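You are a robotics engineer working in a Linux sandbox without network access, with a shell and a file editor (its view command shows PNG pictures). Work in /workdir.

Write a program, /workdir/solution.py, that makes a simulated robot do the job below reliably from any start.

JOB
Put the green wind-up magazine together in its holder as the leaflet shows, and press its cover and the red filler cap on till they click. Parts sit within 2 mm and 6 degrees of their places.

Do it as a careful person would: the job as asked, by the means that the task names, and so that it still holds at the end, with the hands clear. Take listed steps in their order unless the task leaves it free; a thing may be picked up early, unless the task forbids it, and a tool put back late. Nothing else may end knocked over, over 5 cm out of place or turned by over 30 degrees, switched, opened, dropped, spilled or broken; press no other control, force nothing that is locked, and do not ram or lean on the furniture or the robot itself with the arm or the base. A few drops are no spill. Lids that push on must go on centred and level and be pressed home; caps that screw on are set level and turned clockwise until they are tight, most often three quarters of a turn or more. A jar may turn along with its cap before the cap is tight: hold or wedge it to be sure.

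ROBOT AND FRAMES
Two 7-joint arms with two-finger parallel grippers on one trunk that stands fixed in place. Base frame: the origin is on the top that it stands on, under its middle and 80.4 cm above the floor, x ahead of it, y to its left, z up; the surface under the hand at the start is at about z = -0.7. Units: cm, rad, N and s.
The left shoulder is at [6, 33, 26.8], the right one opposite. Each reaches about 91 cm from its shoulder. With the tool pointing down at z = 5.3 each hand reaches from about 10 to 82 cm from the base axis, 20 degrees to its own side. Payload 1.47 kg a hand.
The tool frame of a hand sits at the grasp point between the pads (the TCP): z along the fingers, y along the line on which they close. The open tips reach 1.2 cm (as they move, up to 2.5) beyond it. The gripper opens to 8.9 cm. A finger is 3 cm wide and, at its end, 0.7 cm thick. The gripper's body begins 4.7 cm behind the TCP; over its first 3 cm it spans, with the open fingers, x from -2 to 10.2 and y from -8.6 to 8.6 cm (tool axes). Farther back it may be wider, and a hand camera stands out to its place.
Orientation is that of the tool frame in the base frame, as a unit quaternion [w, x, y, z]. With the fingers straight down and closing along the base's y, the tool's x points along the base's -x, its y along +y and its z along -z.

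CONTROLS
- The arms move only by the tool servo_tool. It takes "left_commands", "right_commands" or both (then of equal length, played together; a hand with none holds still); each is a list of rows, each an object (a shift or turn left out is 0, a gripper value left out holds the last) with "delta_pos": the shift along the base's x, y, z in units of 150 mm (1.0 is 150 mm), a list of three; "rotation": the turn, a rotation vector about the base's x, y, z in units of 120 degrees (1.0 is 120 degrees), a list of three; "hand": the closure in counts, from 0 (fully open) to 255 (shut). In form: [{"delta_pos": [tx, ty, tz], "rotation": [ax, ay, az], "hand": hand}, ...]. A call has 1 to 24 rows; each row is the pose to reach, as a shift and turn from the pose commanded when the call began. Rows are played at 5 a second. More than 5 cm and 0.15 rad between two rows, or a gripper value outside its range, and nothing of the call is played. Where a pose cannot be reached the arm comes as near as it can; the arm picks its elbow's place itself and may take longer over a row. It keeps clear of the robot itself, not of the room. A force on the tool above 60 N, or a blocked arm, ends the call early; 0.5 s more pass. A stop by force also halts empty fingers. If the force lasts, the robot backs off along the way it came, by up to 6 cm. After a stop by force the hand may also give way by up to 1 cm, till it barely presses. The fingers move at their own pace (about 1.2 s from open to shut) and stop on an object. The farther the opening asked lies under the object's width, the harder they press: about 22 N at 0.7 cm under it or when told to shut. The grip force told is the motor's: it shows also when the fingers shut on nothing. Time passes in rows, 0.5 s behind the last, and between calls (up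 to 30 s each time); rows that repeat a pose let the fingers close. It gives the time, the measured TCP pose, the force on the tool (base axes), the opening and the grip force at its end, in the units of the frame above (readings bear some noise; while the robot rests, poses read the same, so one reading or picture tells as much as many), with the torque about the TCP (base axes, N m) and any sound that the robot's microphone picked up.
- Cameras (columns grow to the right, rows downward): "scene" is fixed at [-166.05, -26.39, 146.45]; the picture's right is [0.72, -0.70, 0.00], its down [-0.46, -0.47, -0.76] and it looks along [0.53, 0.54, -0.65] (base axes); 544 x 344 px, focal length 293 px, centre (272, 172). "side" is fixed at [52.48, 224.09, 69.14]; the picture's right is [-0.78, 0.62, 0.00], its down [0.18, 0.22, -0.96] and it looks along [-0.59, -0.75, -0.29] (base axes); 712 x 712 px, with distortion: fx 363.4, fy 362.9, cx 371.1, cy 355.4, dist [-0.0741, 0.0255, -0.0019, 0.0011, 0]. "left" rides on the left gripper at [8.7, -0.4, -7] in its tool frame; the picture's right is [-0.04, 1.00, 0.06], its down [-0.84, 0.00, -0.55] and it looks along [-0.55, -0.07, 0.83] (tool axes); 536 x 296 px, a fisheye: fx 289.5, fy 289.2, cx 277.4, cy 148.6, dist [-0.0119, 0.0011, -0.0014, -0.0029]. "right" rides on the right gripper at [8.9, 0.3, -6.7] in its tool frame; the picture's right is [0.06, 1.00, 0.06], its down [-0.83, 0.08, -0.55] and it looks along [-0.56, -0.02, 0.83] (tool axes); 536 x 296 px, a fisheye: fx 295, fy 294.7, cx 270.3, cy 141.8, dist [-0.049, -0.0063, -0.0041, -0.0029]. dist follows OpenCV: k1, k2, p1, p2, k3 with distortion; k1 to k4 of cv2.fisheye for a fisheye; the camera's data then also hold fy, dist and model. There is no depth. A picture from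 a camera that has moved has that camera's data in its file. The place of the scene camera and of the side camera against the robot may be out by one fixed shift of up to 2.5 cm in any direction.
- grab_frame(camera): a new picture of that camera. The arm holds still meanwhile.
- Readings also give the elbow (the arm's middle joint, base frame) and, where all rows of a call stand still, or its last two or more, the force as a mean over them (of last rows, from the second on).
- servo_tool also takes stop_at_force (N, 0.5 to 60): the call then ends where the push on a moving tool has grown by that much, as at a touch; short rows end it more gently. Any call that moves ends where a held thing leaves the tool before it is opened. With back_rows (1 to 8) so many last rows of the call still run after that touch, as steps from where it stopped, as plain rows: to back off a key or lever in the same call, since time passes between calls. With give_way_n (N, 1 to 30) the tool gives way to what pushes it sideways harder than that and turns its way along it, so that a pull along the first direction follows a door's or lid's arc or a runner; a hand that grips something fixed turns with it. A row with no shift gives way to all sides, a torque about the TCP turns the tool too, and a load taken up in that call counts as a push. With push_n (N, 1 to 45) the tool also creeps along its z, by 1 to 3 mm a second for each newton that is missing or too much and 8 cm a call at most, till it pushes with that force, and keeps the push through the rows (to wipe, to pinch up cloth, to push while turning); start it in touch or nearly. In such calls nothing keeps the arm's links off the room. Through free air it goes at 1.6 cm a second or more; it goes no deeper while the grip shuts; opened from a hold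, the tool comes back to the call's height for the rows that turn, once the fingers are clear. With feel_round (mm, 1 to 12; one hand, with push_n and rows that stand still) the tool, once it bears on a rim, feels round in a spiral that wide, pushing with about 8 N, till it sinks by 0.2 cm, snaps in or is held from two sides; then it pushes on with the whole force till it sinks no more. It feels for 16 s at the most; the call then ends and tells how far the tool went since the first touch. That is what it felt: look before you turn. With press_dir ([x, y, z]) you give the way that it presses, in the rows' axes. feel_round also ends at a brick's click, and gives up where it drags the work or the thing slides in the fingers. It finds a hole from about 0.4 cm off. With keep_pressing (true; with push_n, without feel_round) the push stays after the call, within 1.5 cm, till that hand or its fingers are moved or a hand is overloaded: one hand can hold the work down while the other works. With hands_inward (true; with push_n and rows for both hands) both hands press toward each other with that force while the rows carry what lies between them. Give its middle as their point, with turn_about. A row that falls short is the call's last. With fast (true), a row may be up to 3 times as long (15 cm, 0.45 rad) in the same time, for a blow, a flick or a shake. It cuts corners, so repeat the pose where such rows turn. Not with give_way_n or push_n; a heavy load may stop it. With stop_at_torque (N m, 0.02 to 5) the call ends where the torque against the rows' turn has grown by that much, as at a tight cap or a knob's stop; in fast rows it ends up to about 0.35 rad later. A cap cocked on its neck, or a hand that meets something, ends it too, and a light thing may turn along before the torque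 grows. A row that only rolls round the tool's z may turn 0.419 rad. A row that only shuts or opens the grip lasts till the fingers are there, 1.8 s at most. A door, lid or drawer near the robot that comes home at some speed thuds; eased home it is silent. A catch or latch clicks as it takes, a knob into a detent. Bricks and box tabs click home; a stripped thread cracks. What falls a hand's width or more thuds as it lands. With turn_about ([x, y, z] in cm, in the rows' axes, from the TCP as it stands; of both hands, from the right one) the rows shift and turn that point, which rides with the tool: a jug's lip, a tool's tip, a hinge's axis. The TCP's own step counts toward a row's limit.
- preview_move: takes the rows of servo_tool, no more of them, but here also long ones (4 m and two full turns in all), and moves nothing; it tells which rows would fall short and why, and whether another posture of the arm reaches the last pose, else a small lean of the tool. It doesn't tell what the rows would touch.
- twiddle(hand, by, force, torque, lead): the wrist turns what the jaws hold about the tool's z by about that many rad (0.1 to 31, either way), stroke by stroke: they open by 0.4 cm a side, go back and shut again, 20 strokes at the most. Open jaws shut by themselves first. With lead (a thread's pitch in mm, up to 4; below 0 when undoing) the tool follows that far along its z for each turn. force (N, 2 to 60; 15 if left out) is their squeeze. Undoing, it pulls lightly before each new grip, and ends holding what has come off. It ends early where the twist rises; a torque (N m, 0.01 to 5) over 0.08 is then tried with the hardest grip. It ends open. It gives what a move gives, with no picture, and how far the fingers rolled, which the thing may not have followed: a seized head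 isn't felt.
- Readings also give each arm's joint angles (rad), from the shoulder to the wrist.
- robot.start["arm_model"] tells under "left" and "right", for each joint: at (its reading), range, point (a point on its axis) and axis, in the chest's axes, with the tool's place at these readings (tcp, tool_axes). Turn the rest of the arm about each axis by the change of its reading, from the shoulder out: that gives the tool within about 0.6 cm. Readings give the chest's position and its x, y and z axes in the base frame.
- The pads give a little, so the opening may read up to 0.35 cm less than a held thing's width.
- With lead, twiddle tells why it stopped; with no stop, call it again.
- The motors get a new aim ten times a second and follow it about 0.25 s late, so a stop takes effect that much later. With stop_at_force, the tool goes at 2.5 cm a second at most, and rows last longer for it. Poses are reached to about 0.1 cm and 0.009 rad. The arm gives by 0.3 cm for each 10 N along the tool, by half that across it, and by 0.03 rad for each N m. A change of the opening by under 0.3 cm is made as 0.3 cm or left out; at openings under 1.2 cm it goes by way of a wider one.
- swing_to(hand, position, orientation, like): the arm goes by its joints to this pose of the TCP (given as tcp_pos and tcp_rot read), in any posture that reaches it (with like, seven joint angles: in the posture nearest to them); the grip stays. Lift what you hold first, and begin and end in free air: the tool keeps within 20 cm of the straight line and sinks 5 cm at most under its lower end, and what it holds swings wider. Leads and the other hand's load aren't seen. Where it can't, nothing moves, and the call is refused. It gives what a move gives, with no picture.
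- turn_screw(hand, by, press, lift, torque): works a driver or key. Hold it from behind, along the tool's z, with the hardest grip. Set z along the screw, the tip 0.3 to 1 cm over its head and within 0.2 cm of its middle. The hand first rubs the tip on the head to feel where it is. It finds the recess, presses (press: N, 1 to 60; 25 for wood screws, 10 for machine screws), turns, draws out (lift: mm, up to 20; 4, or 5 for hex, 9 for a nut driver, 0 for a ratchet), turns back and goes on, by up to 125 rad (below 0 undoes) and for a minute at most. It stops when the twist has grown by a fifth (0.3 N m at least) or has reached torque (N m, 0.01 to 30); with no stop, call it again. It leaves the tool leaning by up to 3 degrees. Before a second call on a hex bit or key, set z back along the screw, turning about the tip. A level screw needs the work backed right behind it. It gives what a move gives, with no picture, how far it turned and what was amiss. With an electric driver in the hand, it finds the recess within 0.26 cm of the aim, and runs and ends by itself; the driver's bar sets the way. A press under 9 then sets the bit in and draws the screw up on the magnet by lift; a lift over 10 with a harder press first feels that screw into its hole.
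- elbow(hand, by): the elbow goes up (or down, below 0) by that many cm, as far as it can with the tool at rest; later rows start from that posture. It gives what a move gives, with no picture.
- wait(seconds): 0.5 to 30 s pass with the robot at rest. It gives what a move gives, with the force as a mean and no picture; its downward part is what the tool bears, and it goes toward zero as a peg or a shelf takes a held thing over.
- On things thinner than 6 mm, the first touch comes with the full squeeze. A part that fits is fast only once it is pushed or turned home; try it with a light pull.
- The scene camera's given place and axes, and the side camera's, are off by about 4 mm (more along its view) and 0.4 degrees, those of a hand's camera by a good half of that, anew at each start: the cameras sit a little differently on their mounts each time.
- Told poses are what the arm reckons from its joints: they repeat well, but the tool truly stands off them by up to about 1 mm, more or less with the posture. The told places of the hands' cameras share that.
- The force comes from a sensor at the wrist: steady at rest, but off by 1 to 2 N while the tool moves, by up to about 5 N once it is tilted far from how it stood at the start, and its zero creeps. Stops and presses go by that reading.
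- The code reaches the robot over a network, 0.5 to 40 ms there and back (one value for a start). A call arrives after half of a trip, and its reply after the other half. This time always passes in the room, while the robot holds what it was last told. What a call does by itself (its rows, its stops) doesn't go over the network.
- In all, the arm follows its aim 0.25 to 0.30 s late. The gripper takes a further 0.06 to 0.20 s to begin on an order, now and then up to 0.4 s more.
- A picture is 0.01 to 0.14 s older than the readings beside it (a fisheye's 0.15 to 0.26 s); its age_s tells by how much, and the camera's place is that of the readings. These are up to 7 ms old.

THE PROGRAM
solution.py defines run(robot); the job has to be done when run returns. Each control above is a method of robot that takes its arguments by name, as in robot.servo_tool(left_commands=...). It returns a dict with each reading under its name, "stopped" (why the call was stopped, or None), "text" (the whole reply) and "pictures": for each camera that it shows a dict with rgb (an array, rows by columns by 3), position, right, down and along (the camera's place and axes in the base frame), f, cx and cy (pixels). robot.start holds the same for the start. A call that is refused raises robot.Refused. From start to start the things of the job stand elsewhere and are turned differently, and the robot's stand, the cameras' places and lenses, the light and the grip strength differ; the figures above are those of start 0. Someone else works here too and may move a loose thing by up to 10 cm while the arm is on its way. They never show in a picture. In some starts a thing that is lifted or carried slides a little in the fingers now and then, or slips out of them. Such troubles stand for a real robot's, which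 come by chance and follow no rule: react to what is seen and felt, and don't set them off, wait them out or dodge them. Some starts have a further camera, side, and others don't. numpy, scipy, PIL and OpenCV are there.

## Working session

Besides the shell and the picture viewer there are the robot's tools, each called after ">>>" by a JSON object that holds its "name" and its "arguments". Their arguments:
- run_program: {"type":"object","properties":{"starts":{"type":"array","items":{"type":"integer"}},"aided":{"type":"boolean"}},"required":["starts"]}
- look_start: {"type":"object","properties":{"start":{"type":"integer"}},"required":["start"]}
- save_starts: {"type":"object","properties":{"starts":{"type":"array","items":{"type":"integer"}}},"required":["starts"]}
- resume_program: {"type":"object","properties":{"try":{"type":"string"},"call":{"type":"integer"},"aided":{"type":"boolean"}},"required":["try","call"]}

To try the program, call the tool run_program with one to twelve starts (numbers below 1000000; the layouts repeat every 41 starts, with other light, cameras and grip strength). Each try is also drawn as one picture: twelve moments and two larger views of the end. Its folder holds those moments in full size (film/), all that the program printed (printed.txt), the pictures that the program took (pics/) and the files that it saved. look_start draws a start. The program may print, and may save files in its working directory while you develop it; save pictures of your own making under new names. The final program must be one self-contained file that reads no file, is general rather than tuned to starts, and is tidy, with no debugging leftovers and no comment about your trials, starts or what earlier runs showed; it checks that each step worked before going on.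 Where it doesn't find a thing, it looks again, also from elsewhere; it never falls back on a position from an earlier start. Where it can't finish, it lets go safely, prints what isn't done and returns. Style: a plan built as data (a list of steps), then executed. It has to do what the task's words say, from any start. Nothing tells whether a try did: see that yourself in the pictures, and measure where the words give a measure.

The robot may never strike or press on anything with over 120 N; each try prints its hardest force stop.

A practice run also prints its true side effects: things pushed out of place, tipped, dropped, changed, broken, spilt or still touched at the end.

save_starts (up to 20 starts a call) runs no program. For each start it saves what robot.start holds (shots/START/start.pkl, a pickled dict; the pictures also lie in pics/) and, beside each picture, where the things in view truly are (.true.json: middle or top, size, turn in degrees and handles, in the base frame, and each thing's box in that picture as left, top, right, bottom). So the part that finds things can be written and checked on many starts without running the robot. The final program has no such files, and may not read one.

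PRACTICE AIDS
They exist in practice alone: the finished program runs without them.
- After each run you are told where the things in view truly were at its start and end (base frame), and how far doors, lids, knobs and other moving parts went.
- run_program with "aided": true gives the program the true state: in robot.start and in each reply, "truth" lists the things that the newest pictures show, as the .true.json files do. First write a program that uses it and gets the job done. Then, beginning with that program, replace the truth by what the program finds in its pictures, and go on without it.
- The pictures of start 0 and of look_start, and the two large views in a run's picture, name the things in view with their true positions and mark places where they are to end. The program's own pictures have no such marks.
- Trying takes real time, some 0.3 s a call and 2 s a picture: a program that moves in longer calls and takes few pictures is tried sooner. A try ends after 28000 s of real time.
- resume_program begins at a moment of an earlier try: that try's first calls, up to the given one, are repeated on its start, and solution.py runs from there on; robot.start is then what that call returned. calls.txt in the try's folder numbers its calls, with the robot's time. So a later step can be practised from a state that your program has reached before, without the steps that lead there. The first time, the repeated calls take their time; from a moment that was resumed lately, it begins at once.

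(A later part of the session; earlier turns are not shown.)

```bash
cd /workdir && python3 -c "
import json,glob
for s in range(20):
    T={}
    for f in glob.glob(f'shots/{s}/pics/*.true.json'):
        j=json.load(open(f))
        for t in (j if isinstance(j,list) else j.get('things',j)):
            T[t['name']]=t
    print('---',s)
    for n,t in sorted(T.items()):
        print('  ',{k:v for k,v in t.items() if k!='box'})
" | head -300; pip list 2>/dev/null; which gcc g++ cc
```

```text
--- 0
   {'name': 'ballast weight', 'centre': [28.0, 26.7, 0.3], 'size': [3.9, 2.2, 1.8], 'yaw': -146.0, 'tilt': 0, 'foot_top_z': [-0.7, 1.2]}
   {'name': 'feed gear', 'centre': [18.0, 22.6, 0.3], 'size': [2.7, 2.7, 1.8], 'yaw': -149.0, 'tilt': 0, 'foot_top_z': [-0.7, 1.2]}
   {'name': 'green magazine cover', 'centre': [43.5, 10.9, 0.1], 'size': [17.3, 5.9, 1.6], 'yaw': -63.0, 'tilt': 0, 'foot_top_z': [-0.7, 0.9]}
   {'name': 'green magazine shell', 'centre': [28.9, 9.5, 1.3], 'size': [17.3, 5.9, 2.0], 'yaw': -94.0, 'tilt': 0, 'foot_top_z': [0.3, 2.2]}
   {'name': 'idler gear', 'centre': [15.8, 14.8, 0.3], 'size': [2.0, 2.0, 1.8], 'yaw': -50.0, 'tilt': 0, 'foot_top_z': [-0.7, 1.2]}
   {'name': 'magazine leaflet', 'centre': [65.5, 4.7, 13.7], 'size': [45.6, 20.9, 28.8], 'yaw': -92.0, 'tilt': 0, 'foot_top_z': [-0.7, 28.1]}
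   {'name': 'orange feed tube', 'centre': [33.7, -20.6, 0.3], 'size': [6.0, 1.2, 1.8], 'yaw': -168.0, 'tilt': 0, 'foot_top_z': [-0.7, 1.2]}
   {'name': 'red filler cap', 'centre': [29.6, -5.3, 0.1], 'size': [2.3, 2.3, 1.6], 'yaw': -64.0, 'tilt': 0, 'foot_top_z': [-0.7, 0.9]}
   {'name': 'spring drum', 'centre': [42.0, -11.4, 0.3], 'size': [3.8, 3.8, 1.8], 'yaw': 115.0, 'tilt': 0, 'foot_top_z': [-0.7, 1.2]}
   {'name': 'winding wheel', 'centre': [22.8, 42.6, 0.3], 'size': [3.4, 3.4, 1.8], 'yaw': 41.0, 'tilt': 0, 'foot_top_z': [-0.7, 1.2]}
   {'name': 'wooden roof', 'centre': [20.1, 55.5, 1.3], 'size': [36.7, 13.6, 4.0], 'yaw': -14.0, 'tilt': 0, 'foot_top_z': [-0.7, 3.3]}
--- 1
   {'name': 'ballast weight', 'centre': [8.5, 12.4, 0.5], 'size': [3.7, 2.2, 1.8], 'yaw': -83.0, 'tilt': 0, 'foot_top_z': [-0.3, 1.4]}
   {'name': 'feed gear', 'centre': [21.4, 27.3, 0.5], 'size': [2.6, 2.6, 1.8], 'yaw': 16.0, 'tilt': 0, 'foot_top_z': [-0.3, 1.4]}
   {'name': 'green magazine cover', 'centre': [41.6, 10.3, 0.4], 'size': [16.7, 5.7, 1.5], 'yaw': -63.0, 'tilt': 0, 'foot_top_z': [-0.3, 1.2]}
   {'name': 'green magazine shell', 'centre': [26.5, 11.8, 1.5], 'size': [16.7, 5.7, 1.9], 'yaw': -88.0, 'tilt': 0, 'foot_top_z': [0.5, 2.5]}
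   {'name': 'idler gear', 'centre': [27.9, -3.9, 0.5], 'size': [1.9, 1.9, 1.8], 'yaw': 95.0, 'tilt': 0, 'foot_top_z': [-0.3, 1.4]}
   {'name': 'magazine leaflet', 'centre': [60.8, 20.3, 12.7], 'size': [41.2, 18.9, 26.1], 'yaw': -88.0, 'tilt': 0, 'foot_top_z': [-0.3, 25.7]}
   {'name': 'orange feed tube', 'centre': [14.5, 13.5, 0.5], 'size': [5.8, 1.2, 1.8], 'yaw': 98.0, 'tilt': 0, 'foot_top_z': [-0.3, 1.4]}
   {'name': 'pen pot', 'centre': [31.7, -26.1, 4.8], 'size': [8.4, 8.4, 10.3], 'yaw': -22.0, 'tilt': 0, 'foot_top_z': [-0.3, 10.0]}
   {'name': 'red filler cap', 'centre': [15.3, -17.4, 0.4], 'size': [2.3, 2.3, 1.5], 'yaw': 80.0, 'tilt': 0, 'foot_top_z': [-0.3, 1.2]}
   {'name': 'spring drum', 'centre': [19.0, 33.0, 0.5], 'size': [3.7, 3.7, 1.8], 'yaw': -9.0, 'tilt': 0, 'foot_top_z': [-0.3, 1.4]}
   {'name': 'winding wheel', 'centre': [40.5, 28.9, 0.5], 'size': [3.3, 3.3, 1.8], 'yaw': -22.0, 'tilt': 0, 'foot_top_z': [-0.3, 1.4]}
   {'name': 'wooden roof', 'centre': [12.1, 54.1, 1.8], 'size': [34.7, 14.9, 4.3], 'yaw': -1.0, 'tilt': 0, 'foot_top_z': [-0.3, 4.0]}
--- 2
   {'name': 'ballast weight', 'centre': [15.5, 12.7, 0.7], 'size': [3.7, 2.1, 1.8], 'yaw': -11.0, 'tilt': 0, 'foot_top_z': [-0.2, 1.6]}
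   {'name': 'black crank', 'centre': [26.7, -34.6, 5.5], 'size': [4.4, 2.1, 2.4], 'yaw': -95.0, 'tilt': 0, 'foot_top_z': [4.4, 6.7]}
   {'name': 'blue loader body', 'centre': [26.7, -34.1, 3.3], 'size': [17.7, 5.7, 5.2], 'yaw': -95.0, 'tilt': 0, 'foot_top_z': [0.7, 5.9]}
   {'name': 'brass thumb nut', 'centre': [25.8, -39.9, 4.9], 'size': [2.4, 2.4, 1.5], 'yaw': -95.0, 'tilt': 0, 'foot_top_z': [4.2, 5.7]}
   {'name': 'feed gear', 'centre': [36.6, 37.3, 0.7], 'size': [2.6, 2.6, 1.8], 'yaw': -159.0, 'tilt': 0, 'foot_top_z': [-0.2, 1.6]}
   {'name': 'green magazine cover', 'centre': [35.7, -5.5, 0.6], 'size': [16.6, 5.7, 1.5], 'yaw': 179.0, 'tilt': 0, 'foot_top_z': [-0.2, 1.3]}
   {'name': 'green magazine shell', 'centre': [31.1, 18.3, 1.7], 'size': [16.6, 5.7, 1.9], 'yaw': -95.0, 'tilt': 0, 'foot_top_z': [0.7, 2.6]}
   {'name': 'grey loader cover', 'centre': [26.8, -33.5, 3.7], 'size': [16.6, 5.7, 0.9], 'yaw': -95.0, 'tilt': 0, 'foot_top_z': [3.3, 4.2]}
   {'name': 'idler gear', 'centre': [47.5, 11.2, 0.7], 'size': [1.9, 1.9, 1.8], 'yaw': -176.0, 'tilt': 0, 'foot_top_z': [-0.2, 1.6]}
   {'name': 'loader leaflet', 'centre': [61.0, -36.4, 13.3], 'size': [39.4, 18.7, 27.0], 'yaw': -95.0, 'tilt': 0, 'foot_top_z': [-0.2, 26.8]}
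   {'name': 'magazine leaflet', 'centre': [62.5, 9.9, 13.3], 'size': [39.4, 18.7, 27.0], 'yaw': -94.0, 'tilt': 0, 'foot_top_z': [-0.2, 26.8]}
   {'name': 'orange feed tube', 'centre': [21.0, -3.6, 0.7], 'size': [5.8, 1.2, 1.8], 'yaw': 145.0, 'tilt': 0, 'foot_top_z': [-0.2, 1.6]}
   {'name': 'red filler cap', 'centre': [16.9, 19.5, 0.6], 'size': [2.2, 2.2, 1.5], 'yaw': -131.0, 'tilt': 0, 'foot_top_z': [-0.2, 1.3]}
   {'name': 'spring drum', 'centre': [18.8, 36.5, 0.7], 'size': [3.7, 3.7, 1.8], 'yaw': -145.0, 'tilt': 0, 'foot_top_z': [-0.2, 1.6]}
   {'name': 'winding wheel', 'centre': [42.9, 14.5, 0.7], 'size': [3.3, 3.3, 1.8], 'yaw': -38.0, 'tilt': 0, 'foot_top_z': [-0.2, 1.6]}
--- 3
   {'name': 'ballast weight', 'centre': [45.9, -4.9, 0.9], 'size': [3.9, 2.3, 1.9], 'yaw': 13.0, 'tilt': 0, 'foot_top_z': [-0.1, 1.8]}
   {'name': 'feed gear', 'centre': [45.1, 32.1, 0.9], 'size': [2.8, 2.8, 1.9], 'yaw': 102.0, 'tilt': 0, 'foot_top_z': [-0.1, 1.8]}
   {'name': 'green magazine cover', 'centre': [38.3, 11.1, 0.7], 'size': [17.6, 6.0, 1.6], 'yaw': 95.0, 'tilt': 0, 'foot_top_z': [-0.1, 1.5]}
   {'name': 'green magazine shell', 'centre': [27.7, 12.1, 1.9], 'size': [17.6, 6.0, 2.0], 'yaw': -84.0, 'tilt': 0, 'foot_top_z': [0.9, 2.9]}
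   {'name': 'idler gear', 'centre': [38.2, 22.9, 0.9], 'size': [2.0, 2.0, 1.9], 'yaw': -133.0, 'tilt': 0, 'foot_top_z': [-0.1, 1.8]}
   {'name': 'magazine leaflet', 'centre': [62.0, 17.3, 13.9], 'size': [44.3, 20.3, 28.0], 'yaw': -83.0, 'tilt': 0, 'foot_top_z': [-0.1, 27.9]}
   {'name': 'orange feed tube', 'centre': [11.8, -6.4, 0.9], 'size': [6.1, 1.2, 1.9], 'yaw': 101.0, 'tilt': 0, 'foot_top_z': [-0.1, 1.8]}
   {'name': 'pen pot', 'centre': [35.2, -20.5, 5.0], 'size': [8.3, 8.3, 10.1], 'yaw': -74.0, 'tilt': 0, 'foot_top_z': [-0.1, 10.0]}
   {'name': 'red filler cap', 'centre': [29.9, 28.0, 0.7], 'size': [2.4, 2.4, 1.6], 'yaw': -109.0, 'tilt': 0, 'foot_top_z': [-0.1, 1.5]}
   {'name': 'spring drum', 'centre': [46.7, 2.1, 0.9], 'size': [3.9, 3.9, 1.9], 'yaw': 48.0, 'tilt': 0, 'foot_top_z': [-0.1, 1.8]}
   {'name': 'winding wheel', 'centre': [20.5, 6.0, 0.9], 'size': [3.5, 3.5, 1.9], 'yaw': -92.0, 'tilt': 0, 'foot_top_z': [-0.1, 1.8]}
   {'name': 'yellow pellet bottle', 'centre': [52.9, 53.1, 7.0], 'size': [5.8, 5.8, 14.1], 'yaw': 120.0, 'tilt': 0, 'foot_top_z': [-0.1, 14.0]}
--- 4
   {'name': 'black crank', 'centre': [63.5, -46.2, 4.8], 'size': [4.5, 2.2, 2.3], 'yaw': -48.0, 'tilt': 0, 'foot_top_z': [3.6, 6.0]}
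   {'name': 'blue loader body', 'centre': [63.1, -45.8, 2.6], 'size': [18.1, 5.8, 5.1], 'yaw': -48.0, 'tilt': 0, 'foot_top_z': [0.1, 5.1]}
   {'name': 'brass thumb nut', 'centre': [66.8, -50.4, 4.2], 'size': [2.4, 2.4, 1.5], 'yaw': -48.0, 'tilt': 0, 'foot_top_z': [3.5, 4.9]}
   {'name': 'feed gear', 'centre': [50.0, -4.5, 0.1], 'size': [2.7, 2.7, 1.8], 'yaw': -116.0, 'tilt': 0, 'foot_top_z': [-0.8, 0.9]}
   {'name': 'green magazine cover', 'centre': [37.7, -0.4, -0.1], 'size': [16.9, 5.8, 1.5], 'yaw': -24.0, 'tilt': 0, 'foot_top_z': [-0.8, 0.7]}
   {'name': 'green magazine shell', 'centre': [27.7, -7.0, 1.0], 'size': [16.9, 5.8, 1.9], 'yaw': -48.0, 'tilt': 0, 'foot_top_z': [0.1, 2.0]}
   {'name': 'grey loader cover', 'centre': [62.7, -45.3, 3.0], 'size': [16.9, 5.8, 0.9], 'yaw': -48.0, 'tilt': 0, 'foot_top_z': [2.6, 3.5]}
   {'name': 'idler gear', 'centre': [17.3, -11.4, 0.1], 'size': [2.0, 2.0, 1.8], 'yaw': 158.0, 'tilt': 0, 'foot_top_z': [-0.8, 0.9]}
   {'name': 'magazine leaflet', 'centre': [54.8, 16.1, 12.7], 'size': [43.6, 19.3, 27.0], 'yaw': -47.0, 'tilt': 0, 'foot_top_z': [-0.8, 26.1]}
   {'name': 'orange feed tube', 'centre': [27.5, 17.0, 0.1], 'size': [5.9, 1.2, 1.8], 'yaw': 46.0, 'tilt': 0, 'foot_top_z': [-0.8, 0.9]}
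   {'name': 'red filler cap', 'centre': [39.5, 8.2, -0.1], 'size': [2.3, 2.3, 1.5], 'yaw': -154.0, 'tilt': 0, 'foot_top_z': [-0.8, 0.7]}
   {'name': 'spring drum', 'centre': [43.3, 4.2, 0.1], 'size': [3.8, 3.8, 1.8], 'yaw': -96.0, 'tilt': 0, 'foot_top_z': [-0.8, 0.9]}
   {'name': 'winding wheel', 'centre': [47.1, -10.5, 0.1], 'size': [3.4, 3.4, 1.8], 'yaw': 171.0, 'tilt': 0, 'foot_top_z': [-0.8, 0.9]}
   {'name': 'yellow pellet bottle', 'centre': [22.9, -28.0, 6.3], 'size': [5.9, 5.9, 14.3], 'yaw': 46.0, 'tilt': 0, 'foot_top_z': [-0.8, 13.5]}
--- 5
   {'name': 'ballast weight', 'centre': [43.7, 0.8, 0.2], 'size': [3.9, 2.3, 1.9], 'yaw': -150.0, 'tilt': 0, 'foot_top_z': [-0.7, 1.1]}
   {'name': 'brass thumb nut', 'centre': [24.5, -39.8, 4.6], 'size': [2.5, 2.5, 1.5], 'yaw': -94.0, 'tilt': 0, 'foot_top_z': [3.8, 5.3]}
   {'name': 'feed gear', 'centre': [18.4, 1.7, 0.2], 'size': [2.8, 2.8, 1.9], 'yaw': 179.0, 'tilt': 0, 'foot_top_z': [-0.7, 1.1]}
   {'name': 'green magazine cover', 'centre': [37.3, -14.2, 0.1], 'size': [17.5, 6.0, 1.6], 'yaw': 90.0, 'tilt': 0, 'foot_top_z': [-0.7, 0.9]}
   {'name': 'green magazine shell', 'centre': [28.1, 9.3, 1.2], 'size': [17.5, 6.0, 2.0], 'yaw': -94.0, 'tilt': 0, 'foot_top_z': [0.2, 2.2]}
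   {'name': 'idler gear', 'centre': [41.1, 17.6, 0.2], 'size': [2.0, 2.0, 1.9], 'yaw': -144.0, 'tilt': 0, 'foot_top_z': [-0.7, 1.1]}
   {'name': 'magazine leaflet', 'centre': [65.0, 14.8, 13.4], 'size': [44.9, 20.6, 28.4], 'yaw': -91.0, 'tilt': 0, 'foot_top_z': [-0.7, 27.6]}
   {'name': 'orange feed tube', 'centre': [17.3, 7.9, 0.2], 'size': [6.1, 1.2, 1.9], 'yaw': -34.0, 'tilt': 0, 'foot_top_z': [-0.7, 1.1]}
   {'name': 'pen pot', 'centre': [44.2, 37.1, 4.5], 'size': [8.6, 8.6, 10.6], 'yaw': 38.0, 'tilt': 0, 'foot_top_z': [-0.7, 9.8]}
   {'name': 'red filler cap', 'centre': [40.4, 25.1, 0.0], 'size': [2.4, 2.4, 1.6], 'yaw': -22.0, 'tilt': 0, 'foot_top_z': [-0.7, 0.8]}
   {'name': 'spring drum', 'centre': [30.7, 36.4, 0.2], 'size': [3.9, 3.9, 1.9], 'yaw': 67.0, 'tilt': 0, 'foot_top_z': [-0.7, 1.1]}
   {'name': 'winding wheel', 'centre': [15.7, 14.2, 0.2], 'size': [3.5, 3.5, 1.9], 'yaw': -59.0, 'tilt': 0, 'foot_top_z': [-0.7, 1.1]}
   {'name': 'wooden roof', 'centre': [19.7, 52.0, 1.5], 'size': [37.4, 14.5, 4.4], 'yaw': 5.0, 'tilt': 0, 'foot_top_z': [-0.7, 3.7]}
   {'name': 'yellow pellet bottle', 'centre': [40.4, -42.4, 6.6], 'size': [6.0, 6.0, 14.7], 'yaw': -122.0, 'tilt': 0, 'foot_top_z': [-0.7, 14.0]}
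--- 6
   {'name': 'ballast weight', 'centre': [47.5, -11.2, 0.2], 'size': [4.1, 2.4, 2.0], 'yaw': -139.0, 'tilt': 0, 'foot_top_z': [-0.7, 1.2]}
   {'name': 'feed gear', 'centre': [13.7, -0.1, 0.2], 'size': [2.9, 2.9, 2.0], 'yaw': -107.0, 'tilt': 0, 'foot_top_z': [-0.7, 1.2]}
   {'name': 'green magazine cover', 'centre': [45.0, 4.6, 0.1], 'size': [18.4, 6.3, 1.7], 'yaw': 166.0, 'tilt': 0, 'foot_top_z': [-0.7, 0.9]}
   {'name': 'green magazine shell', 'centre': [30.2, 7.4, 1.3], 'size': [18.4, 6.3, 2.1], 'yaw': -93.0, 'tilt': 0, 'foot_top_z': [0.2, 2.4]}
   {'name': 'idler gear', 'centre': [36.7, 25.1, 0.2], 'size': [2.1, 2.1, 2.0], 'yaw': -136.0, 'tilt': 0, 'foot_top_z': [-0.7, 1.2]}
   {'name': 'magazine leaflet', 'centre': [65.4, 4.7, 12.7], 'size': [42.5, 19.5, 26.9], 'yaw': -93.0, 'tilt': 0, 'foot_top_z': [-0.7, 26.1]}
   {'name': 'orange feed tube', 'centre': [33.1, 34.6, 0.2], 'size': [6.4, 1.3, 2.0], 'yaw': 28.0, 'tilt': 0, 'foot_top_z': [-0.7, 1.2]}
   {'name': 'pen pot', 'centre': [30.8, -24.7, 4.3], 'size': [8.3, 8.3, 10.2], 'yaw': 40.0, 'tilt': 0, 'foot_top_z': [-0.7, 9.4]}
   {'name': 'red filler cap', 'centre': [14.6, 28.6, 0.1], 'size': [2.5, 2.5, 1.7], 'yaw': 61.0, 'tilt': 0, 'foot_top_z': [-0.7, 0.9]}
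   {'name': 'spring drum', 'centre': [15.9, 18.6, 0.2], 'size': [4.1, 4.1, 2.0], 'yaw': -19.0, 'tilt': 0, 'foot_top_z': [-0.7, 1.2]}
   {'name': 'target rail', 'centre': [23.8, 67.7, 0.0], 'size': [28.4, 2.9, 1.4], 'yaw': -7.0, 'tilt': 0, 'foot_top_z': [-0.7, 0.7]}
   {'name': 'winding wheel', 'centre': [19.4, 3.3, 0.2], 'size': [3.7, 3.7, 2.0], 'yaw': 172.0, 'tilt': 0, 'foot_top_z': [-0.7, 1.2]}
   {'name': 'wooden roof', 'centre': [23.6, 51.8, 1.3], 'size': [32.0, 13.0, 4.0], 'yaw': -9.0, 'tilt': 0, 'foot_top_z': [-0.7, 3.3]}
   {'name': 'yellow pellet bottle', 'centre': [63.2, 43.0, 6.3], 'size': [5.8, 5.8, 14.1], 'yaw': 37.0, 'tilt': 0, 'foot_top_z': [-0.7, 13.4]}
--- 7
   {'name': 'ballast weight', 'centre': [16.8, 13.3, 0.6], 'size': [4.1, 2.4, 1.9], 'yaw': 65.0, 'tilt': 0, 'foot_top_z': [-0.4, 1.6]}
   {'name': 'black crank', 'centre': [28.8, -13.2, 5.9], 'size': [4.9, 2.4, 2.6], 'yaw': -88.0, 'tilt': 0, 'foot_top_z': [4.6, 7.2]}
   {'name': 'blue loader body', 'centre': [28.8, -12.6, 3.4], 'size': [19.7, 6.3, 5.6], 'yaw': -88.0, 'tilt': 0, 'foot_top_z': [0.6, 6.2]}
   {'name': 'brass thumb nut', 'centre': [28.6, -19.1, 5.2], 'size': [2.7, 2.7, 1.6], 'yaw': -88.0, 'tilt': 0, 'foot_top_z': [4.4, 6.0]}
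   {'name': 'feed gear', 'centre': [37.2, 53.7, 0.6], 'size': [2.9, 2.9, 1.9], 'yaw': 70.0, 'tilt': 0, 'foot_top_z': [-0.4, 1.6]}
   {'name': 'green magazine cover', 'centre': [27.1, 70.1, 0.5], 'size': [18.4, 6.3, 1.7], 'yaw': -19.0, 'tilt': 0, 'foot_top_z': [-0.4, 1.3]}
   {'name': 'grey loader cover', 'centre': [28.7, -12.0, 3.9], 'size': [18.4, 6.3, 1.0], 'yaw': -88.0, 'tilt': 0, 'foot_top_z': [3.4, 4.4]}
   {'name': 'idler gear', 'centre': [16.4, 34.5, 0.6], 'size': [2.1, 2.1, 1.9], 'yaw': -109.0, 'tilt': 0, 'foot_top_z': [-0.4, 1.6]}
   {'name': 'loader leaflet', 'centre': [64.2, -10.6, 14.4], 'size': [46.7, 21.4, 29.5], 'yaw': -88.0, 'tilt': 0, 'foot_top_z': [-0.4, 29.1]}
   {'name': 'orange feed tube', 'centre': [30.1, 23.8, 0.6], 'size': [6.4, 1.3, 1.9], 'yaw': 62.0, 'tilt': 0, 'foot_top_z': [-0.4, 1.6]}
   {'name': 'red filler cap', 'centre': [21.3, 24.0, 0.5], 'size': [2.5, 2.5, 1.7], 'yaw': 15.0, 'tilt': 0, 'foot_top_z': [-0.4, 1.3]}
   {'name': 'spring drum', 'centre': [7.5, 59.8, 0.6], 'size': [4.1, 4.1, 1.9], 'yaw': -143.0, 'tilt': 0, 'foot_top_z': [-0.4, 1.6]}
   {'name': 'winding wheel', 'centre': [42.3, 45.3, 0.6], 'size': [3.7, 3.7, 1.9], 'yaw': -80.0, 'tilt': 0, 'foot_top_z': [-0.4, 1.6]}
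   {'name': 'wooden roof', 'centre': [6.9, 86.4, 1.7], 'size': [32.8, 13.5, 4.1], 'yaw': 7.0, 'tilt': 0, 'foot_top_z': [-0.4, 3.7]}
   {'name': 'yellow pellet bottle', 'centre': [39.9, 14.5, 6.8], 'size': [5.9, 5.9, 14.3], 'yaw': 25.0, 'tilt': 0, 'foot_top_z': [-0.4, 13.9]}
--- 8
   {'name': 'ballast weight', 'centre': [10.5, 7.3, 0.6], 'size': [3.7, 2.2, 1.8], 'yaw': 131.0, 'tilt': 0, 'foot_top_z': [-0.3, 1.4]}
   {'name': 'brass thumb nut', 'centre': [29.0, -40.9, 4.7], 'size': [2.4, 2.4, 1.5], 'yaw': -91.0, 'tilt': 0, 'foot_top_z': [4.0, 5.4]}
< truncated lines 119-181 >
... {'name': 'green magazine cover', 'centre': [43.3, 6.0, 0.4], 'size': [16.8, 5.7, 1.5], 'yaw': -73.0, 'tilt': 0, 'foot_top_z': [-0.4, 1.2]}
   {'name': 'green magazine shell', 'centre': [33.7, 33.8, 1.5], 'size': [16.8, 5.7, 1.9], 'yaw': -95.0, 'tilt': 0, 'foot_top_z': [0.5, 2.5]}
   {'name': 'idler gear', 'centre': [14.8, 51.9, 0.5], 'size': [2.0, 2.0, 1.8], 'yaw': -2.0, 'tilt': 0, 'foot_top_z': [-0.4, 1.4]}
   {'name': 'orange feed tube', 'centre': [24.5, 40.3, 0.5], 'size': [5.8, 1.2, 1.8], 'yaw': 174.0, 'tilt': 0, 'foot_top_z': [-0.4, 1.4]}
   {'name': 'pen pot', 'centre': [63.7, 6.2, 4.7], 'size': [8.3, 8.3, 10.2], 'yaw': -118.0, 'tilt': 0, 'foot_top_z': [-0.4, 9.8]}
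   {'name': 'red filler cap', 'centre': [31.1, 47.2, 0.4], 'size': [2.3, 2.3, 1.5], 'yaw': 141.0, 'tilt': 0, 'foot_top_z': [-0.4, 1.2]}
   {'name': 'spring drum', 'centre': [39.6, 52.4, 0.5], 'size': [3.7, 3.7, 1.8], 'yaw': -85.0, 'tilt': 0, 'foot_top_z': [-0.4, 1.4]}
   {'name': 'target rail', 'centre': [27.8, 91.6, 0.4], 'size': [28.9, 3.0, 1.4], 'yaw': -12.0, 'tilt': 0, 'foot_top_z': [-0.4, 1.1]}
   {'name': 'winding wheel', 'centre': [38.2, 18.6, 0.5], 'size': [3.3, 3.3, 1.8], 'yaw': 136.0, 'tilt': 0, 'foot_top_z': [-0.4, 1.4]}
   {'name': 'wooden roof', 'centre': [27.2, 76.2, 1.8], 'size': [33.5, 13.8, 4.3], 'yaw': -25.0, 'tilt': 0, 'foot_top_z': [-0.4, 4.0]}
--- 13
   {'name': 'ballast weight', 'centre': [41.8, -0.2, 0.9], 'size': [3.6, 2.1, 1.7], 'yaw': 161.0, 'tilt': 0, 'foot_top_z': [0.0, 1.7]}
   {'name': 'black crank', 'centre': [30.3, -43.5, 5.5], 'size': [4.4, 2.1, 2.3], 'yaw': -88.0, 'tilt': 0, 'foot_top_z': [4.4, 6.7]}
   {'name': 'brass thumb nut', 'centre': [29.7, -36.1, 4.9], 'size': [2.4, 2.4, 1.4], 'yaw': -88.0, 'tilt': 0, 'foot_top_z': [4.2, 5.6]}
   {'name': 'feed gear', 'centre': [33.5, 35.2, 0.9], 'size': [2.6, 2.6, 1.7], 'yaw': -174.0, 'tilt': 0, 'foot_top_z': [0.0, 1.7]}
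   {'name': 'green magazine cover', 'centre': [40.5, 28.3, 0.7], 'size': [16.3, 5.6, 1.5], 'yaw': 90.0, 'tilt': 0, 'foot_top_z': [0.0, 1.5]}
   {'name': 'green magazine shell', 'centre': [28.8, 10.9, 1.8], 'size': [16.3, 5.6, 1.9], 'yaw': -88.0, 'tilt': 0, 'foot_top_z': [0.9, 2.7]}
   {'name': 'grey loader cover', 'centre': [30.3, -42.4, 3.8], 'size': [16.3, 5.6, 0.9], 'yaw': -88.0, 'tilt': 0, 'foot_top_z': [3.3, 4.2]}
   {'name': 'idler gear', 'centre': [44.1, 15.8, 0.9], 'size': [1.9, 1.9, 1.7], 'yaw': -98.0, 'tilt': 0, 'foot_top_z': [0.0, 1.7]}
   {'name': 'magazine leaflet', 'centre': [62.0, 14.2, 14.0], 'size': [44.3, 20.3, 28.0], 'yaw': -88.0, 'tilt': 0, 'foot_top_z': [0.0, 28.0]}
   {'name': 'orange feed tube', 'centre': [9.7, -8.6, 0.9], 'size': [5.7, 1.2, 1.7], 'yaw': 87.0, 'tilt': 0, 'foot_top_z': [0.0, 1.7]}
   {'name': 'pen pot', 'centre': [42.9, 51.5, 5.0], 'size': [8.2, 8.2, 10.0], 'yaw': -101.0, 'tilt': 0, 'foot_top_z': [0.0, 10.0]}
   {'name': 'red filler cap', 'centre': [19.0, -2.4, 0.7], 'size': [2.2, 2.2, 1.5], 'yaw': -5.0, 'tilt': 0, 'foot_top_z': [0.0, 1.5]}
   {'name': 'spring drum', 'centre': [39.2, 13.9, 0.9], 'size': [3.6, 3.6, 1.7], 'yaw': -72.0, 'tilt': 0, 'foot_top_z': [0.0, 1.7]}
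   {'name': 'winding wheel', 'centre': [47.0, -10.2, 0.9], 'size': [3.2, 3.2, 1.7], 'yaw': 97.0, 'tilt': 0, 'foot_top_z': [0.0, 1.7]}
   {'name': 'wooden roof', 'centre': [14.8, 47.9, 2.1], 'size': [34.7, 13.7, 4.2], 'yaw': 5.0, 'tilt': 0, 'foot_top_z': [0.0, 4.2]}
--- 14
   {'name': 'ballast weight', 'centre': [41.6, 16.0, 0.2], 'size': [3.9, 2.2, 1.8], 'yaw': 129.0, 'tilt': 0, 'foot_top_z': [-0.7, 1.1]}
   {'name': 'black crank', 'centre': [23.0, -52.9, 5.1], 'size': [4.6, 2.2, 2.4], 'yaw': -94.0, 'tilt': 0, 'foot_top_z': [3.9, 6.3]}
   {'name': 'brass thumb nut', 'centre': [23.1, -44.9, 4.5], 'size': [2.5, 2.5, 1.5], 'yaw': -94.0, 'tilt': 0, 'foot_top_z': [3.7, 5.2]}
   {'name': 'feed gear', 'centre': [30.2, 31.1, 0.2], 'size': [2.7, 2.7, 1.8], 'yaw': -48.0, 'tilt': 0, 'foot_top_z': [-0.7, 1.1]}
   {'name': 'green magazine cover', 'centre': [34.9, -15.1, 0.1], 'size': [17.4, 5.9, 1.6], 'yaw': -156.0, 'tilt': 0, 'foot_top_z': [-0.7, 0.9]}
   {'name': 'green magazine shell', 'centre': [27.3, 7.7, 1.2], 'size': [17.4, 5.9, 2.0], 'yaw': -94.0, 'tilt': 0, 'foot_top_z': [0.2, 2.2]}
   {'name': 'grey loader cover', 'centre': [23.0, -51.7, 3.3], 'size': [17.4, 5.9, 0.9], 'yaw': -94.0, 'tilt': 0, 'foot_top_z': [2.8, 3.7]}
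   {'name': 'idler gear', 'centre': [8.4, 12.3, 0.2], 'size': [2.0, 2.0, 1.8], 'yaw': 104.0, 'tilt': 0, 'foot_top_z': [-0.7, 1.1]}
   {'name': 'loader leaflet', 'centre': [58.9, -54.3, 12.4], 'size': [41.9, 20.5, 26.1], 'yaw': -94.0, 'tilt': 0, 'foot_top_z': [-0.7, 25.4]}
   {'name': 'magazine leaflet', 'centre': [63.2, 5.1, 12.4], 'size': [41.9, 20.5, 26.1], 'yaw': -94.0, 'tilt': 0, 'foot_top_z': [-0.7, 25.4]}
   {'name': 'orange feed tube', 'centre': [47.3, 0.4, 0.2], 'size': [6.0, 1.2, 1.8], 'yaw': -4.0, 'tilt': 0, 'foot_top_z': [-0.7, 1.1]}
   {'name': 'pen pot', 'centre': [45.8, 36.1, 4.5], 'size': [8.5, 8.5, 10.4], 'yaw': 150.0, 'tilt': 0, 'foot_top_z': [-0.7, 9.7]}
   {'name': 'red filler cap', 'centre': [14.8, 5.3, 0.1], 'size': [2.4, 2.4, 1.5], 'yaw': -29.0, 'tilt': 0, 'foot_top_z': [-0.7, 0.8]}
   {'name': 'spring drum', 'centre': [12.3, 19.9, 0.2], 'size': [3.9, 3.9, 1.8], 'yaw': -175.0, 'tilt': 0, 'foot_top_z': [-0.7, 1.1]}
   {'name': 'winding wheel', 'centre': [11.3, -12.3, 0.2], 'size': [3.5, 3.5, 1.8], 'yaw': -61.0, 'tilt': 0, 'foot_top_z': [-0.7, 1.1]}
   {'name': 'yellow pellet bottle', 'centre': [48.8, -26.7, 6.6], 'size': [5.9, 5.9, 14.5], 'yaw': 29.0, 'tilt': 0, 'foot_top_z': [-0.7, 13.8]}
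--- 15
   {'name': 'ballast weight', 'centre': [16.2, -5.1, 0.0], 'size': [4.1, 2.3, 1.8], 'yaw': 116.0, 'tilt': 0, 'foot_top_z': [-0.9, 0.9]}
   {'name': 'feed gear', 'centre': [30.6, 31.2, 0.0], 'size': [2.9, 2.9, 1.8], 'yaw': -94.0, 'tilt': 0, 'foot_top_z': [-0.9, 0.9]}
   {'name': 'green magazine cover', 'centre': [35.9, -5.5, -0.2], 'size': [18.2, 6.2, 1.6], 'yaw': 63.0, 'tilt': 0, 'foot_top_z': [-0.9, 0.6]}
   {'name': 'green magazine shell', 'centre': [20.5, 8.5, 0.9], 'size': [18.2, 6.2, 2.0], 'yaw': -95.0, 'tilt': 0, 'foot_top_z': [0.0, 1.9]}
   {'name': 'idler gear', 'centre': [10.6, -3.8, 0.0], 'size': [2.1, 2.1, 1.8], 'yaw': -6.0, 'tilt': 0, 'foot_top_z': [-0.9, 0.9]}
   {'name': 'magazine leaflet', 'centre': [55.7, 8.2, 12.0], 'size': [40.6, 18.6, 25.9], 'yaw': -95.0, 'tilt': 0, 'foot_top_z': [-0.9, 25.0]}
   {'name': 'orange feed tube', 'centre': [4.4, 8.9, 0.0], 'size': [6.3, 1.3, 1.8], 'yaw': -124.0, 'tilt': 0, 'foot_top_z': [-0.9, 0.9]}
   {'name': 'pen pot', 'centre': [35.2, -33.7, 4.2], 'size': [8.4, 8.4, 10.2], 'yaw': -60.0, 'tilt': 0, 'foot_top_z': [-0.9, 9.3]}
   {'name': 'red filler cap', 'centre': [22.2, -22.1, -0.2], 'size': [2.5, 2.5, 1.5], 'yaw': -30.0, 'tilt': 0, 'foot_top_z': [-0.9, 0.6]}
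   {'name': 'spring drum', 'centre': [34.1, 17.2, 0.0], 'size': [4.0, 4.0, 1.8], 'yaw': 11.0, 'tilt': 0, 'foot_top_z': [-0.9, 0.9]}
   {'name': 'winding wheel', 'centre': [33.1, 9.3, 0.0], 'size': [3.6, 3.6, 1.8], 'yaw': -99.0, 'tilt': 0, 'foot_top_z': [-0.9, 0.9]}
   {'name': 'yellow pellet bottle', 'centre': [20.0, 43.5, 6.2], 'size': [5.8, 5.8, 14.3], 'yaw': -86.0, 'tilt': 0, 'foot_top_z': [-0.9, 13.3]}
--- 16
   {'name': 'ballast weight', 'centre': [32.8, 10.3, 0.5], 'size': [3.4, 2.0, 1.6], 'yaw': -41.0, 'tilt': 0, 'foot_top_z': [-0.3, 1.3]}
   {'name': 'feed gear', 'centre': [40.5, 8.5, 0.5], 'size': [2.4, 2.4, 1.6], 'yaw': -39.0, 'tilt': 0, 'foot_top_z': [-0.3, 1.3]}
   {'name': 'green magazine cover', 'centre': [32.8, 28.9, 0.4], 'size': [15.4, 5.2, 1.4], 'yaw': 58.0, 'tilt': 0, 'foot_top_z': [-0.3, 1.1]}
   {'name': 'green magazine shell', 'centre': [25.9, 6.7, 1.4], 'size': [15.4, 5.2, 1.8], 'yaw': -86.0, 'tilt': 0, 'foot_top_z': [0.5, 2.3]}
   {'name': 'idler gear', 'centre': [15.7, 15.8, 0.5], 'size': [1.8, 1.8, 1.6], 'yaw': -127.0, 'tilt': 0, 'foot_top_z': [-0.3, 1.3]}
   {'name': 'loader leaflet', 'centre': [62.2, -41.5, 12.8], 'size': [41.4, 19.0, 26.1], 'yaw': -86.0, 'tilt': 0, 'foot_top_z': [-0.3, 25.9]}
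   {'name': 'magazine leaflet', 'centre': [57.9, 10.6, 12.8], 'size': [41.4, 19.0, 26.1], 'yaw': -87.0, 'tilt': 0, 'foot_top_z': [-0.3, 25.9]}
   {'name': 'orange feed tube', 'centre': [33.8, -1.8, 0.5], 'size': [5.3, 1.1, 1.6], 'yaw': 167.0, 'tilt': 0, 'foot_top_z': [-0.3, 1.3]}
   {'name': 'pen pot', 'centre': [39.1, -27.9, 4.5], 'size': [7.8, 7.8, 9.5], 'yaw': 60.0, 'tilt': 0, 'foot_top_z': [-0.3, 9.2]}
   {'name': 'red filler cap', 'centre': [36.5, -12.1, 0.4], 'size': [2.1, 2.1, 1.4], 'yaw': -94.0, 'tilt': 0, 'foot_top_z': [-0.3, 1.1]}
   {'name': 'spring drum', 'centre': [22.9, 26.8, 0.5], 'size': [3.4, 3.4, 1.6], 'yaw': -141.0, 'tilt': 0, 'foot_top_z': [-0.3, 1.3]}
   {'name': 'winding wheel', 'centre': [13.3, -10.2, 0.5], 'size': [3.1, 3.1, 1.6], 'yaw': -170.0, 'tilt': 0, 'foot_top_z': [-0.3, 1.3]}
--- 17
   {'name': 'ballast weight', 'centre': [24.6, -13.6, 0.6], 'size': [3.8, 2.2, 1.9], 'yaw': 160.0, 'tilt': 0, 'foot_top_z': [-0.4, 1.5]}
   {'name': 'feed gear', 'centre': [43.0, 28.2, 0.5], 'size': [2.7, 2.7, 1.9], 'yaw': 149.0, 'tilt': 0, 'foot_top_z': [-0.4, 1.5]}
   {'name': 'green magazine cover', 'centre': [34.9, -11.5, 0.4], 'size': [17.1, 5.8, 1.6], 'yaw': 72.0, 'tilt': 0, 'foot_top_z': [-0.4, 1.2]}
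   {'name': 'green magazine shell', 'centre': [25.1, 3.0, 1.6], 'size': [17.1, 5.8, 2.0], 'yaw': -96.0, 'tilt': 0, 'foot_top_z': [0.5, 2.6]}
   {'name': 'idler gear', 'centre': [12.3, 18.9, 0.5], 'size': [2.0, 2.0, 1.9], 'yaw': -50.0, 'tilt': 0, 'foot_top_z': [-0.4, 1.5]}
   {'name': 'magazine leaflet', 'centre': [54.6, -3.2, 13.6], 'size': [46.3, 19.2, 28.0], 'yaw': -95.0, 'tilt': 0, 'foot_top_z': [-0.4, 27.6]}
   {'name': 'orange feed tube', 'centre': [38.1, 6.0, 0.5], 'size': [5.9, 1.2, 1.9], 'yaw': 120.0, 'tilt': 0, 'foot_top_z': [-0.4, 1.5]}
   {'name': 'pen pot', 'centre': [54.4, 40.2, 4.7], 'size': [8.2, 8.2, 10.1], 'yaw': -46.0, 'tilt': 0, 'foot_top_z': [-0.4, 9.7]}
   {'name': 'red filler cap', 'centre': [4.5, -13.2, 0.4], 'size': [2.3, 2.3, 1.6], 'yaw': 25.0, 'tilt': 0, 'foot_top_z': [-0.4, 1.2]}
   {'name': 'spring drum', 'centre': [32.2, 28.3, 0.5], 'size': [3.8, 3.8, 1.9], 'yaw': 66.0, 'tilt': 0, 'foot_top_z': [-0.4, 1.5]}
   {'name': 'winding wheel', 'centre': [13.5, -2.2, 0.5], 'size': [3.4, 3.4, 1.9], 'yaw': -101.0, 'tilt': 0, 'foot_top_z': [-0.4, 1.5]}
   {'name': 'wooden roof', 'centre': [13.2, 47.8, 1.7], 'size': [31.1, 14.2, 4.2], 'yaw': -5.0, 'tilt': 0, 'foot_top_z': [-0.4, 3.8]}
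   {'name': 'yellow pellet bottle', 'centre': [37.7, 18.5, 6.6], 'size': [5.7, 5.7, 14.0], 'yaw': 80.0, 'tilt': 0, 'foot_top_z': [-0.4, 13.7]}
--- 18
   {'name': 'ballast weight', 'centre': [39.1, 38.3, 0.0], 'size': [3.7, 2.1, 1.8], 'yaw': -144.0, 'tilt': 0, 'foot_top_z': [-0.9, 0.9]}
   {'name': 'black crank', 'centre': [32.5, -43.9, 4.7], 'size': [4.4, 2.1, 2.3], 'yaw': -84.0, 'tilt': 0, 'foot_top_z': [3.6, 5.9]}
   {'name': 'blue loader body', 'centre': [32.4, -43.3, 2.5], 'size': [17.6, 5.6, 5.1], 'yaw': -84.0, 'tilt': 0, 'foot_top_z': [0.0, 5.1]}
   {'name': 'brass thumb nut', 'centre': [31.3, -36.4, 4.1], 'size': [2.4, 2.4, 1.5], 'yaw': -84.0, 'tilt': 0, 'foot_top_z': [3.4, 4.9]}
   {'name': 'feed gear', 'centre': [37.6, 4.0, 0.0], 'size': [2.6, 2.6, 1.8], 'yaw': 112.0, 'tilt': 0, 'foot_top_z': [-0.9, 0.9]}
   {'name': 'green magazine cover', 'centre': [11.6, -9.8, -0.1], 'size': [16.5, 5.6, 1.5], 'yaw': -68.0, 'tilt': 0, 'foot_top_z': [-0.9, 0.6]}
   {'name': 'green magazine shell', 'centre': [27.1, 7.3, 0.9], 'size': [16.5, 5.6, 1.9], 'yaw': -84.0, 'tilt': 0, 'foot_top_z': [0.0, 1.9]}
   {'name': 'grey loader cover', 'centre': [32.4, -42.7, 3.0], 'size': [16.5, 5.6, 0.9], 'yaw': -84.0, 'tilt': 0, 'foot_top_z': [2.5, 3.4]}
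   {'name': 'idler gear', 'centre': [14.1, 7.4, 0.0], 'size': [1.9, 1.9, 1.8], 'yaw': -80.0, 'tilt': 0, 'foot_top_z': [-0.9, 0.9]}
   {'name': 'magazine leaflet', 'centre': [60.8, 9.7, 11.9], 'size': [40.7, 19.8, 25.5], 'yaw': -85.0, 'tilt': 0, 'foot_top_z': [-0.9, 24.7]}
   {'name': 'orange feed tube', 'centre': [46.5, 14.2, 0.0], 'size': [5.7, 1.2, 1.8], 'yaw': 54.0, 'tilt': 0, 'foot_top_z': [-0.9, 0.9]}
   {'name': 'red filler cap', 'centre': [9.8, 11.1, -0.1], 'size': [2.2, 2.2, 1.5], 'yaw': -111.0, 'tilt': 0, 'foot_top_z': [-0.9, 0.6]}
   {'name': 'spring drum', 'centre': [37.8, -15.2, 0.0], 'size': [3.7, 3.7, 1.8], 'yaw': -45.0, 'tilt': 0, 'foot_top_z': [-0.9, 0.9]}
   {'name': 'winding wheel', 'centre': [33.0, -13.9, 0.0], 'size': [3.3, 3.3, 1.8], 'yaw': -159.0, 'tilt': 0, 'foot_top_z': [-0.9, 0.9]}
--- 19
   {'name': 'ballast weight', 'centre': [19.0, -0.9, 0.4], 'size': [4.0, 2.3, 1.9], 'yaw': -69.0, 'tilt': 0, 'foot_top_z': [-0.6, 1.3]}
   {'name': 'black crank', 'centre': [25.4, -46.2, 5.5], 'size': [4.8, 2.3, 2.5], 'yaw': -93.0, 'tilt': 0, 'foot_top_z': [4.2, 6.7]}
   {'name': 'brass thumb nut', 'centre': [25.4, -38.0, 4.8], 'size': [2.6, 2.6, 1.6], 'yaw': -93.0, 'tilt': 0, 'foot_top_z': [4.0, 5.6]}
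   {'name': 'feed gear', 'centre': [15.0, -17.2, 0.4], 'size': [2.8, 2.8, 1.9], 'yaw': -91.0, 'tilt': 0, 'foot_top_z': [-0.6, 1.3]}
   {'name': 'green magazine cover', 'centre': [40.8, 0.8, 0.2], 'size': [17.8, 6.1, 1.6], 'yaw': -129.0, 'tilt': 0, 'foot_top_z': [-0.6, 1.1]}
   {'name': 'green magazine shell', 'centre': [27.9, 7.0, 1.4], 'size': [17.8, 6.1, 2.0], 'yaw': -93.0, 'tilt': 0, 'foot_top_z': [0.4, 2.4]}
   {'name': 'grey loader cover', 'centre': [25.5, -44.9, 3.6], 'size': [17.8, 6.1, 0.9], 'yaw': -93.0, 'tilt': 0, 'foot_top_z': [3.1, 4.0]}
   {'name': 'idler gear', 'centre': [16.4, 6.0, 0.4], 'size': [2.1, 2.1, 1.9], 'yaw': 144.0, 'tilt': 0, 'foot_top_z': [-0.6, 1.3]}
   {'name': 'loader leaflet', 'centre': [59.3, -46.5, 13.2], 'size': [43.7, 20.0, 27.6], 'yaw': -93.0, 'tilt': 0, 'foot_top_z': [-0.6, 27.0]}
   {'name': 'magazine leaflet', 'centre': [61.0, 7.3, 13.2], 'size': [43.7, 20.0, 27.6], 'yaw': -90.0, 'tilt': 0, 'foot_top_z': [-0.6, 27.0]}
   {'name': 'orange feed tube', 'centre': [29.4, -19.3, 0.4], 'size': [6.2, 1.3, 1.9], 'yaw': -25.0, 'tilt': 0, 'foot_top_z': [-0.6, 1.3]}
   {'name': 'red filler cap', 'centre': [23.7, 29.2, 0.2], 'size': [2.4, 2.4, 1.6], 'yaw': -160.0, 'tilt': 0, 'foot_top_z': [-0.6, 1.0]}
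   {'name': 'spring drum', 'centre': [8.8, -2.8, 0.4], 'size': [4.0, 4.0, 1.9], 'yaw': -138.0, 'tilt': 0, 'foot_top_z': [-0.6, 1.3]}
   {'name': 'winding wheel', 'centre': [20.2, 23.4, 0.4], 'size': [3.5, 3.5, 1.9], 'yaw': -25.0, 'tilt': 0, 'foot_top_z': [-0.6, 1.3]}
   {'name': 'wooden roof', 'centre': [18.6, 47.0, 1.3], 'size': [31.8, 13.9, 3.8], 'yaw': -3.0, 'tilt': 0, 'foot_top_z': [-0.6, 3.3]}
   {'name': 'yellow pellet bottle', 'centre': [44.5, 40.1, 6.3], 'size': [5.6, 5.6, 13.6], 'yaw': 122.0, 'tilt': 0, 'foot_top_z': [-0.6, 13.1]}which: no gcc in (/usr/local/sbin:/usr/local/bin:/usr/sbin:/usr/bin:/sbin:/bin)
which: no g++ in (/usr/local/sbin:/usr/local/bin:/usr/sbin:/usr/bin:/sbin:/bin)
which: no cc in (/usr/local/sbin:/usr/local/bin:/usr/sbin:/usr/bin:/sbin:/bin)
```

>>> {"name": "save_starts", "arguments": {"starts": [20,21,22,23,24,25,26,27,28,29,30,31,32,33,34,35,36,37,38,39]}}

```text
shots/20: start.pkl, pics/000_scene.true.json, pics/000_right.true.json, pics/000_left.true.json, pics/000_side.true.json
shots/21: start.pkl, pics/000_scene.true.json, pics/000_right.true.json, pics/000_left.true.json, pics/000_side.true.json
shots/22: start.pkl, pics/000_scene.true.json, pics/000_right.true.json, pics/000_left.true.json, pics/000_side.true.json
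shots/23: start.pkl, pics/000_scene.true.json, pics/000_right.true.json, pics/000_left.true.json, pics/000_side.true.json
shots/24: start.pkl, pics/000_scene.true.json, pics/000_right.true.json, pics/000_left.true.json, pics/000_side.true.json
shots/25: start.pkl, pics/000_scene.true.json, pics/000_right.true.json, pics/000_left.true.json, pics/000_side.true.json
shots/26: start.pkl, pics/000_scene.true.json, pics/000_right.true.json, pics/000_left.true.json, pics/000_side.true.json
shots/27: start.pkl, pics/000_scene.true.json, pics/000_right.true.json, pics/000_left.true.json, pics/000_side.true.json
shots/28: start.pkl, pics/000_scene.true.json, pics/000_right.true.json, pics/000_left.true.json, pics/000_side.true.json
shots/29: start.pkl, pics/000_scene.true.json, pics/000_right.true.json, pics/000_left.true.json, pics/000_side.true.json
shots/30: start.pkl, pics/000_scene.true.json, pics/000_right.true.json, pics/000_left.true.json, pics/000_side.true.json
shots/31: start.pkl, pics/000_scene.true.json, pics/000_right.true.json, pics/000_left.true.json, pics/000_side.true.json
shots/32: start.pkl, pics/000_scene.true.json, pics/000_right.true.json, pics/000_left.true.json, pics/000_side.true.json
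shots/33: start.pkl, pics/000_scene.true.json, pics/000_right.true.json, pics/000_left.true.json, pics/000_side.true.json
shots/34: start.pkl, pics/000_scene.true.json, pics/000_right.true.json, pics/000_left.true.json, pics/000_side.true.json
shots/35: start.pkl, pics/000_scene.true.json, pics/000_right.true.json, pics/000_left.true.json, pics/000_side.true.json
shots/36: start.pkl, pics/000_scene.true.json, pics/000_right.true.json, pics/000_left.true.json, pics/000_side.true.json
shots/37: start.pkl, pics/000_scene.true.json, pics/000_right.true.json, pics/000_left.true.json, pics/000_side.true.json
shots/38: start.pkl, pics/000_scene.true.json, pics/000_right.true.json, pics/000_left.true.json, pics/000_side.true.json
shots/39: start.pkl, pics/000_scene.true.json, pics/000_right.true.json, pics/000_left.true.json, pics/000_side.true.json
```

>>> {"name": "save_starts", "arguments": {"starts": [40,41,42,82,83]}}

```text
shots/40: start.pkl, pics/000_scene.true.json, pics/000_right.true.json, pics/000_left.true.json, pics/000_side.true.json
shots/41: start.pkl, pics/000_scene.true.json, pics/000_right.true.json, pics/000_left.true.json, pics/000_side.true.json
shots/42: start.pkl, pics/000_scene.true.json, pics/000_right.true.json, pics/000_left.true.json, pics/000_side.true.json
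shots/82: start.pkl, pics/000_scene.true.json, pics/000_right.true.json, pics/000_left.true.json, pics/000_side.true.json
shots/83: start.pkl, pics/000_scene.true.json, pics/000_right.true.json, pics/000_left.true.json, pics/000_side.true.json
```

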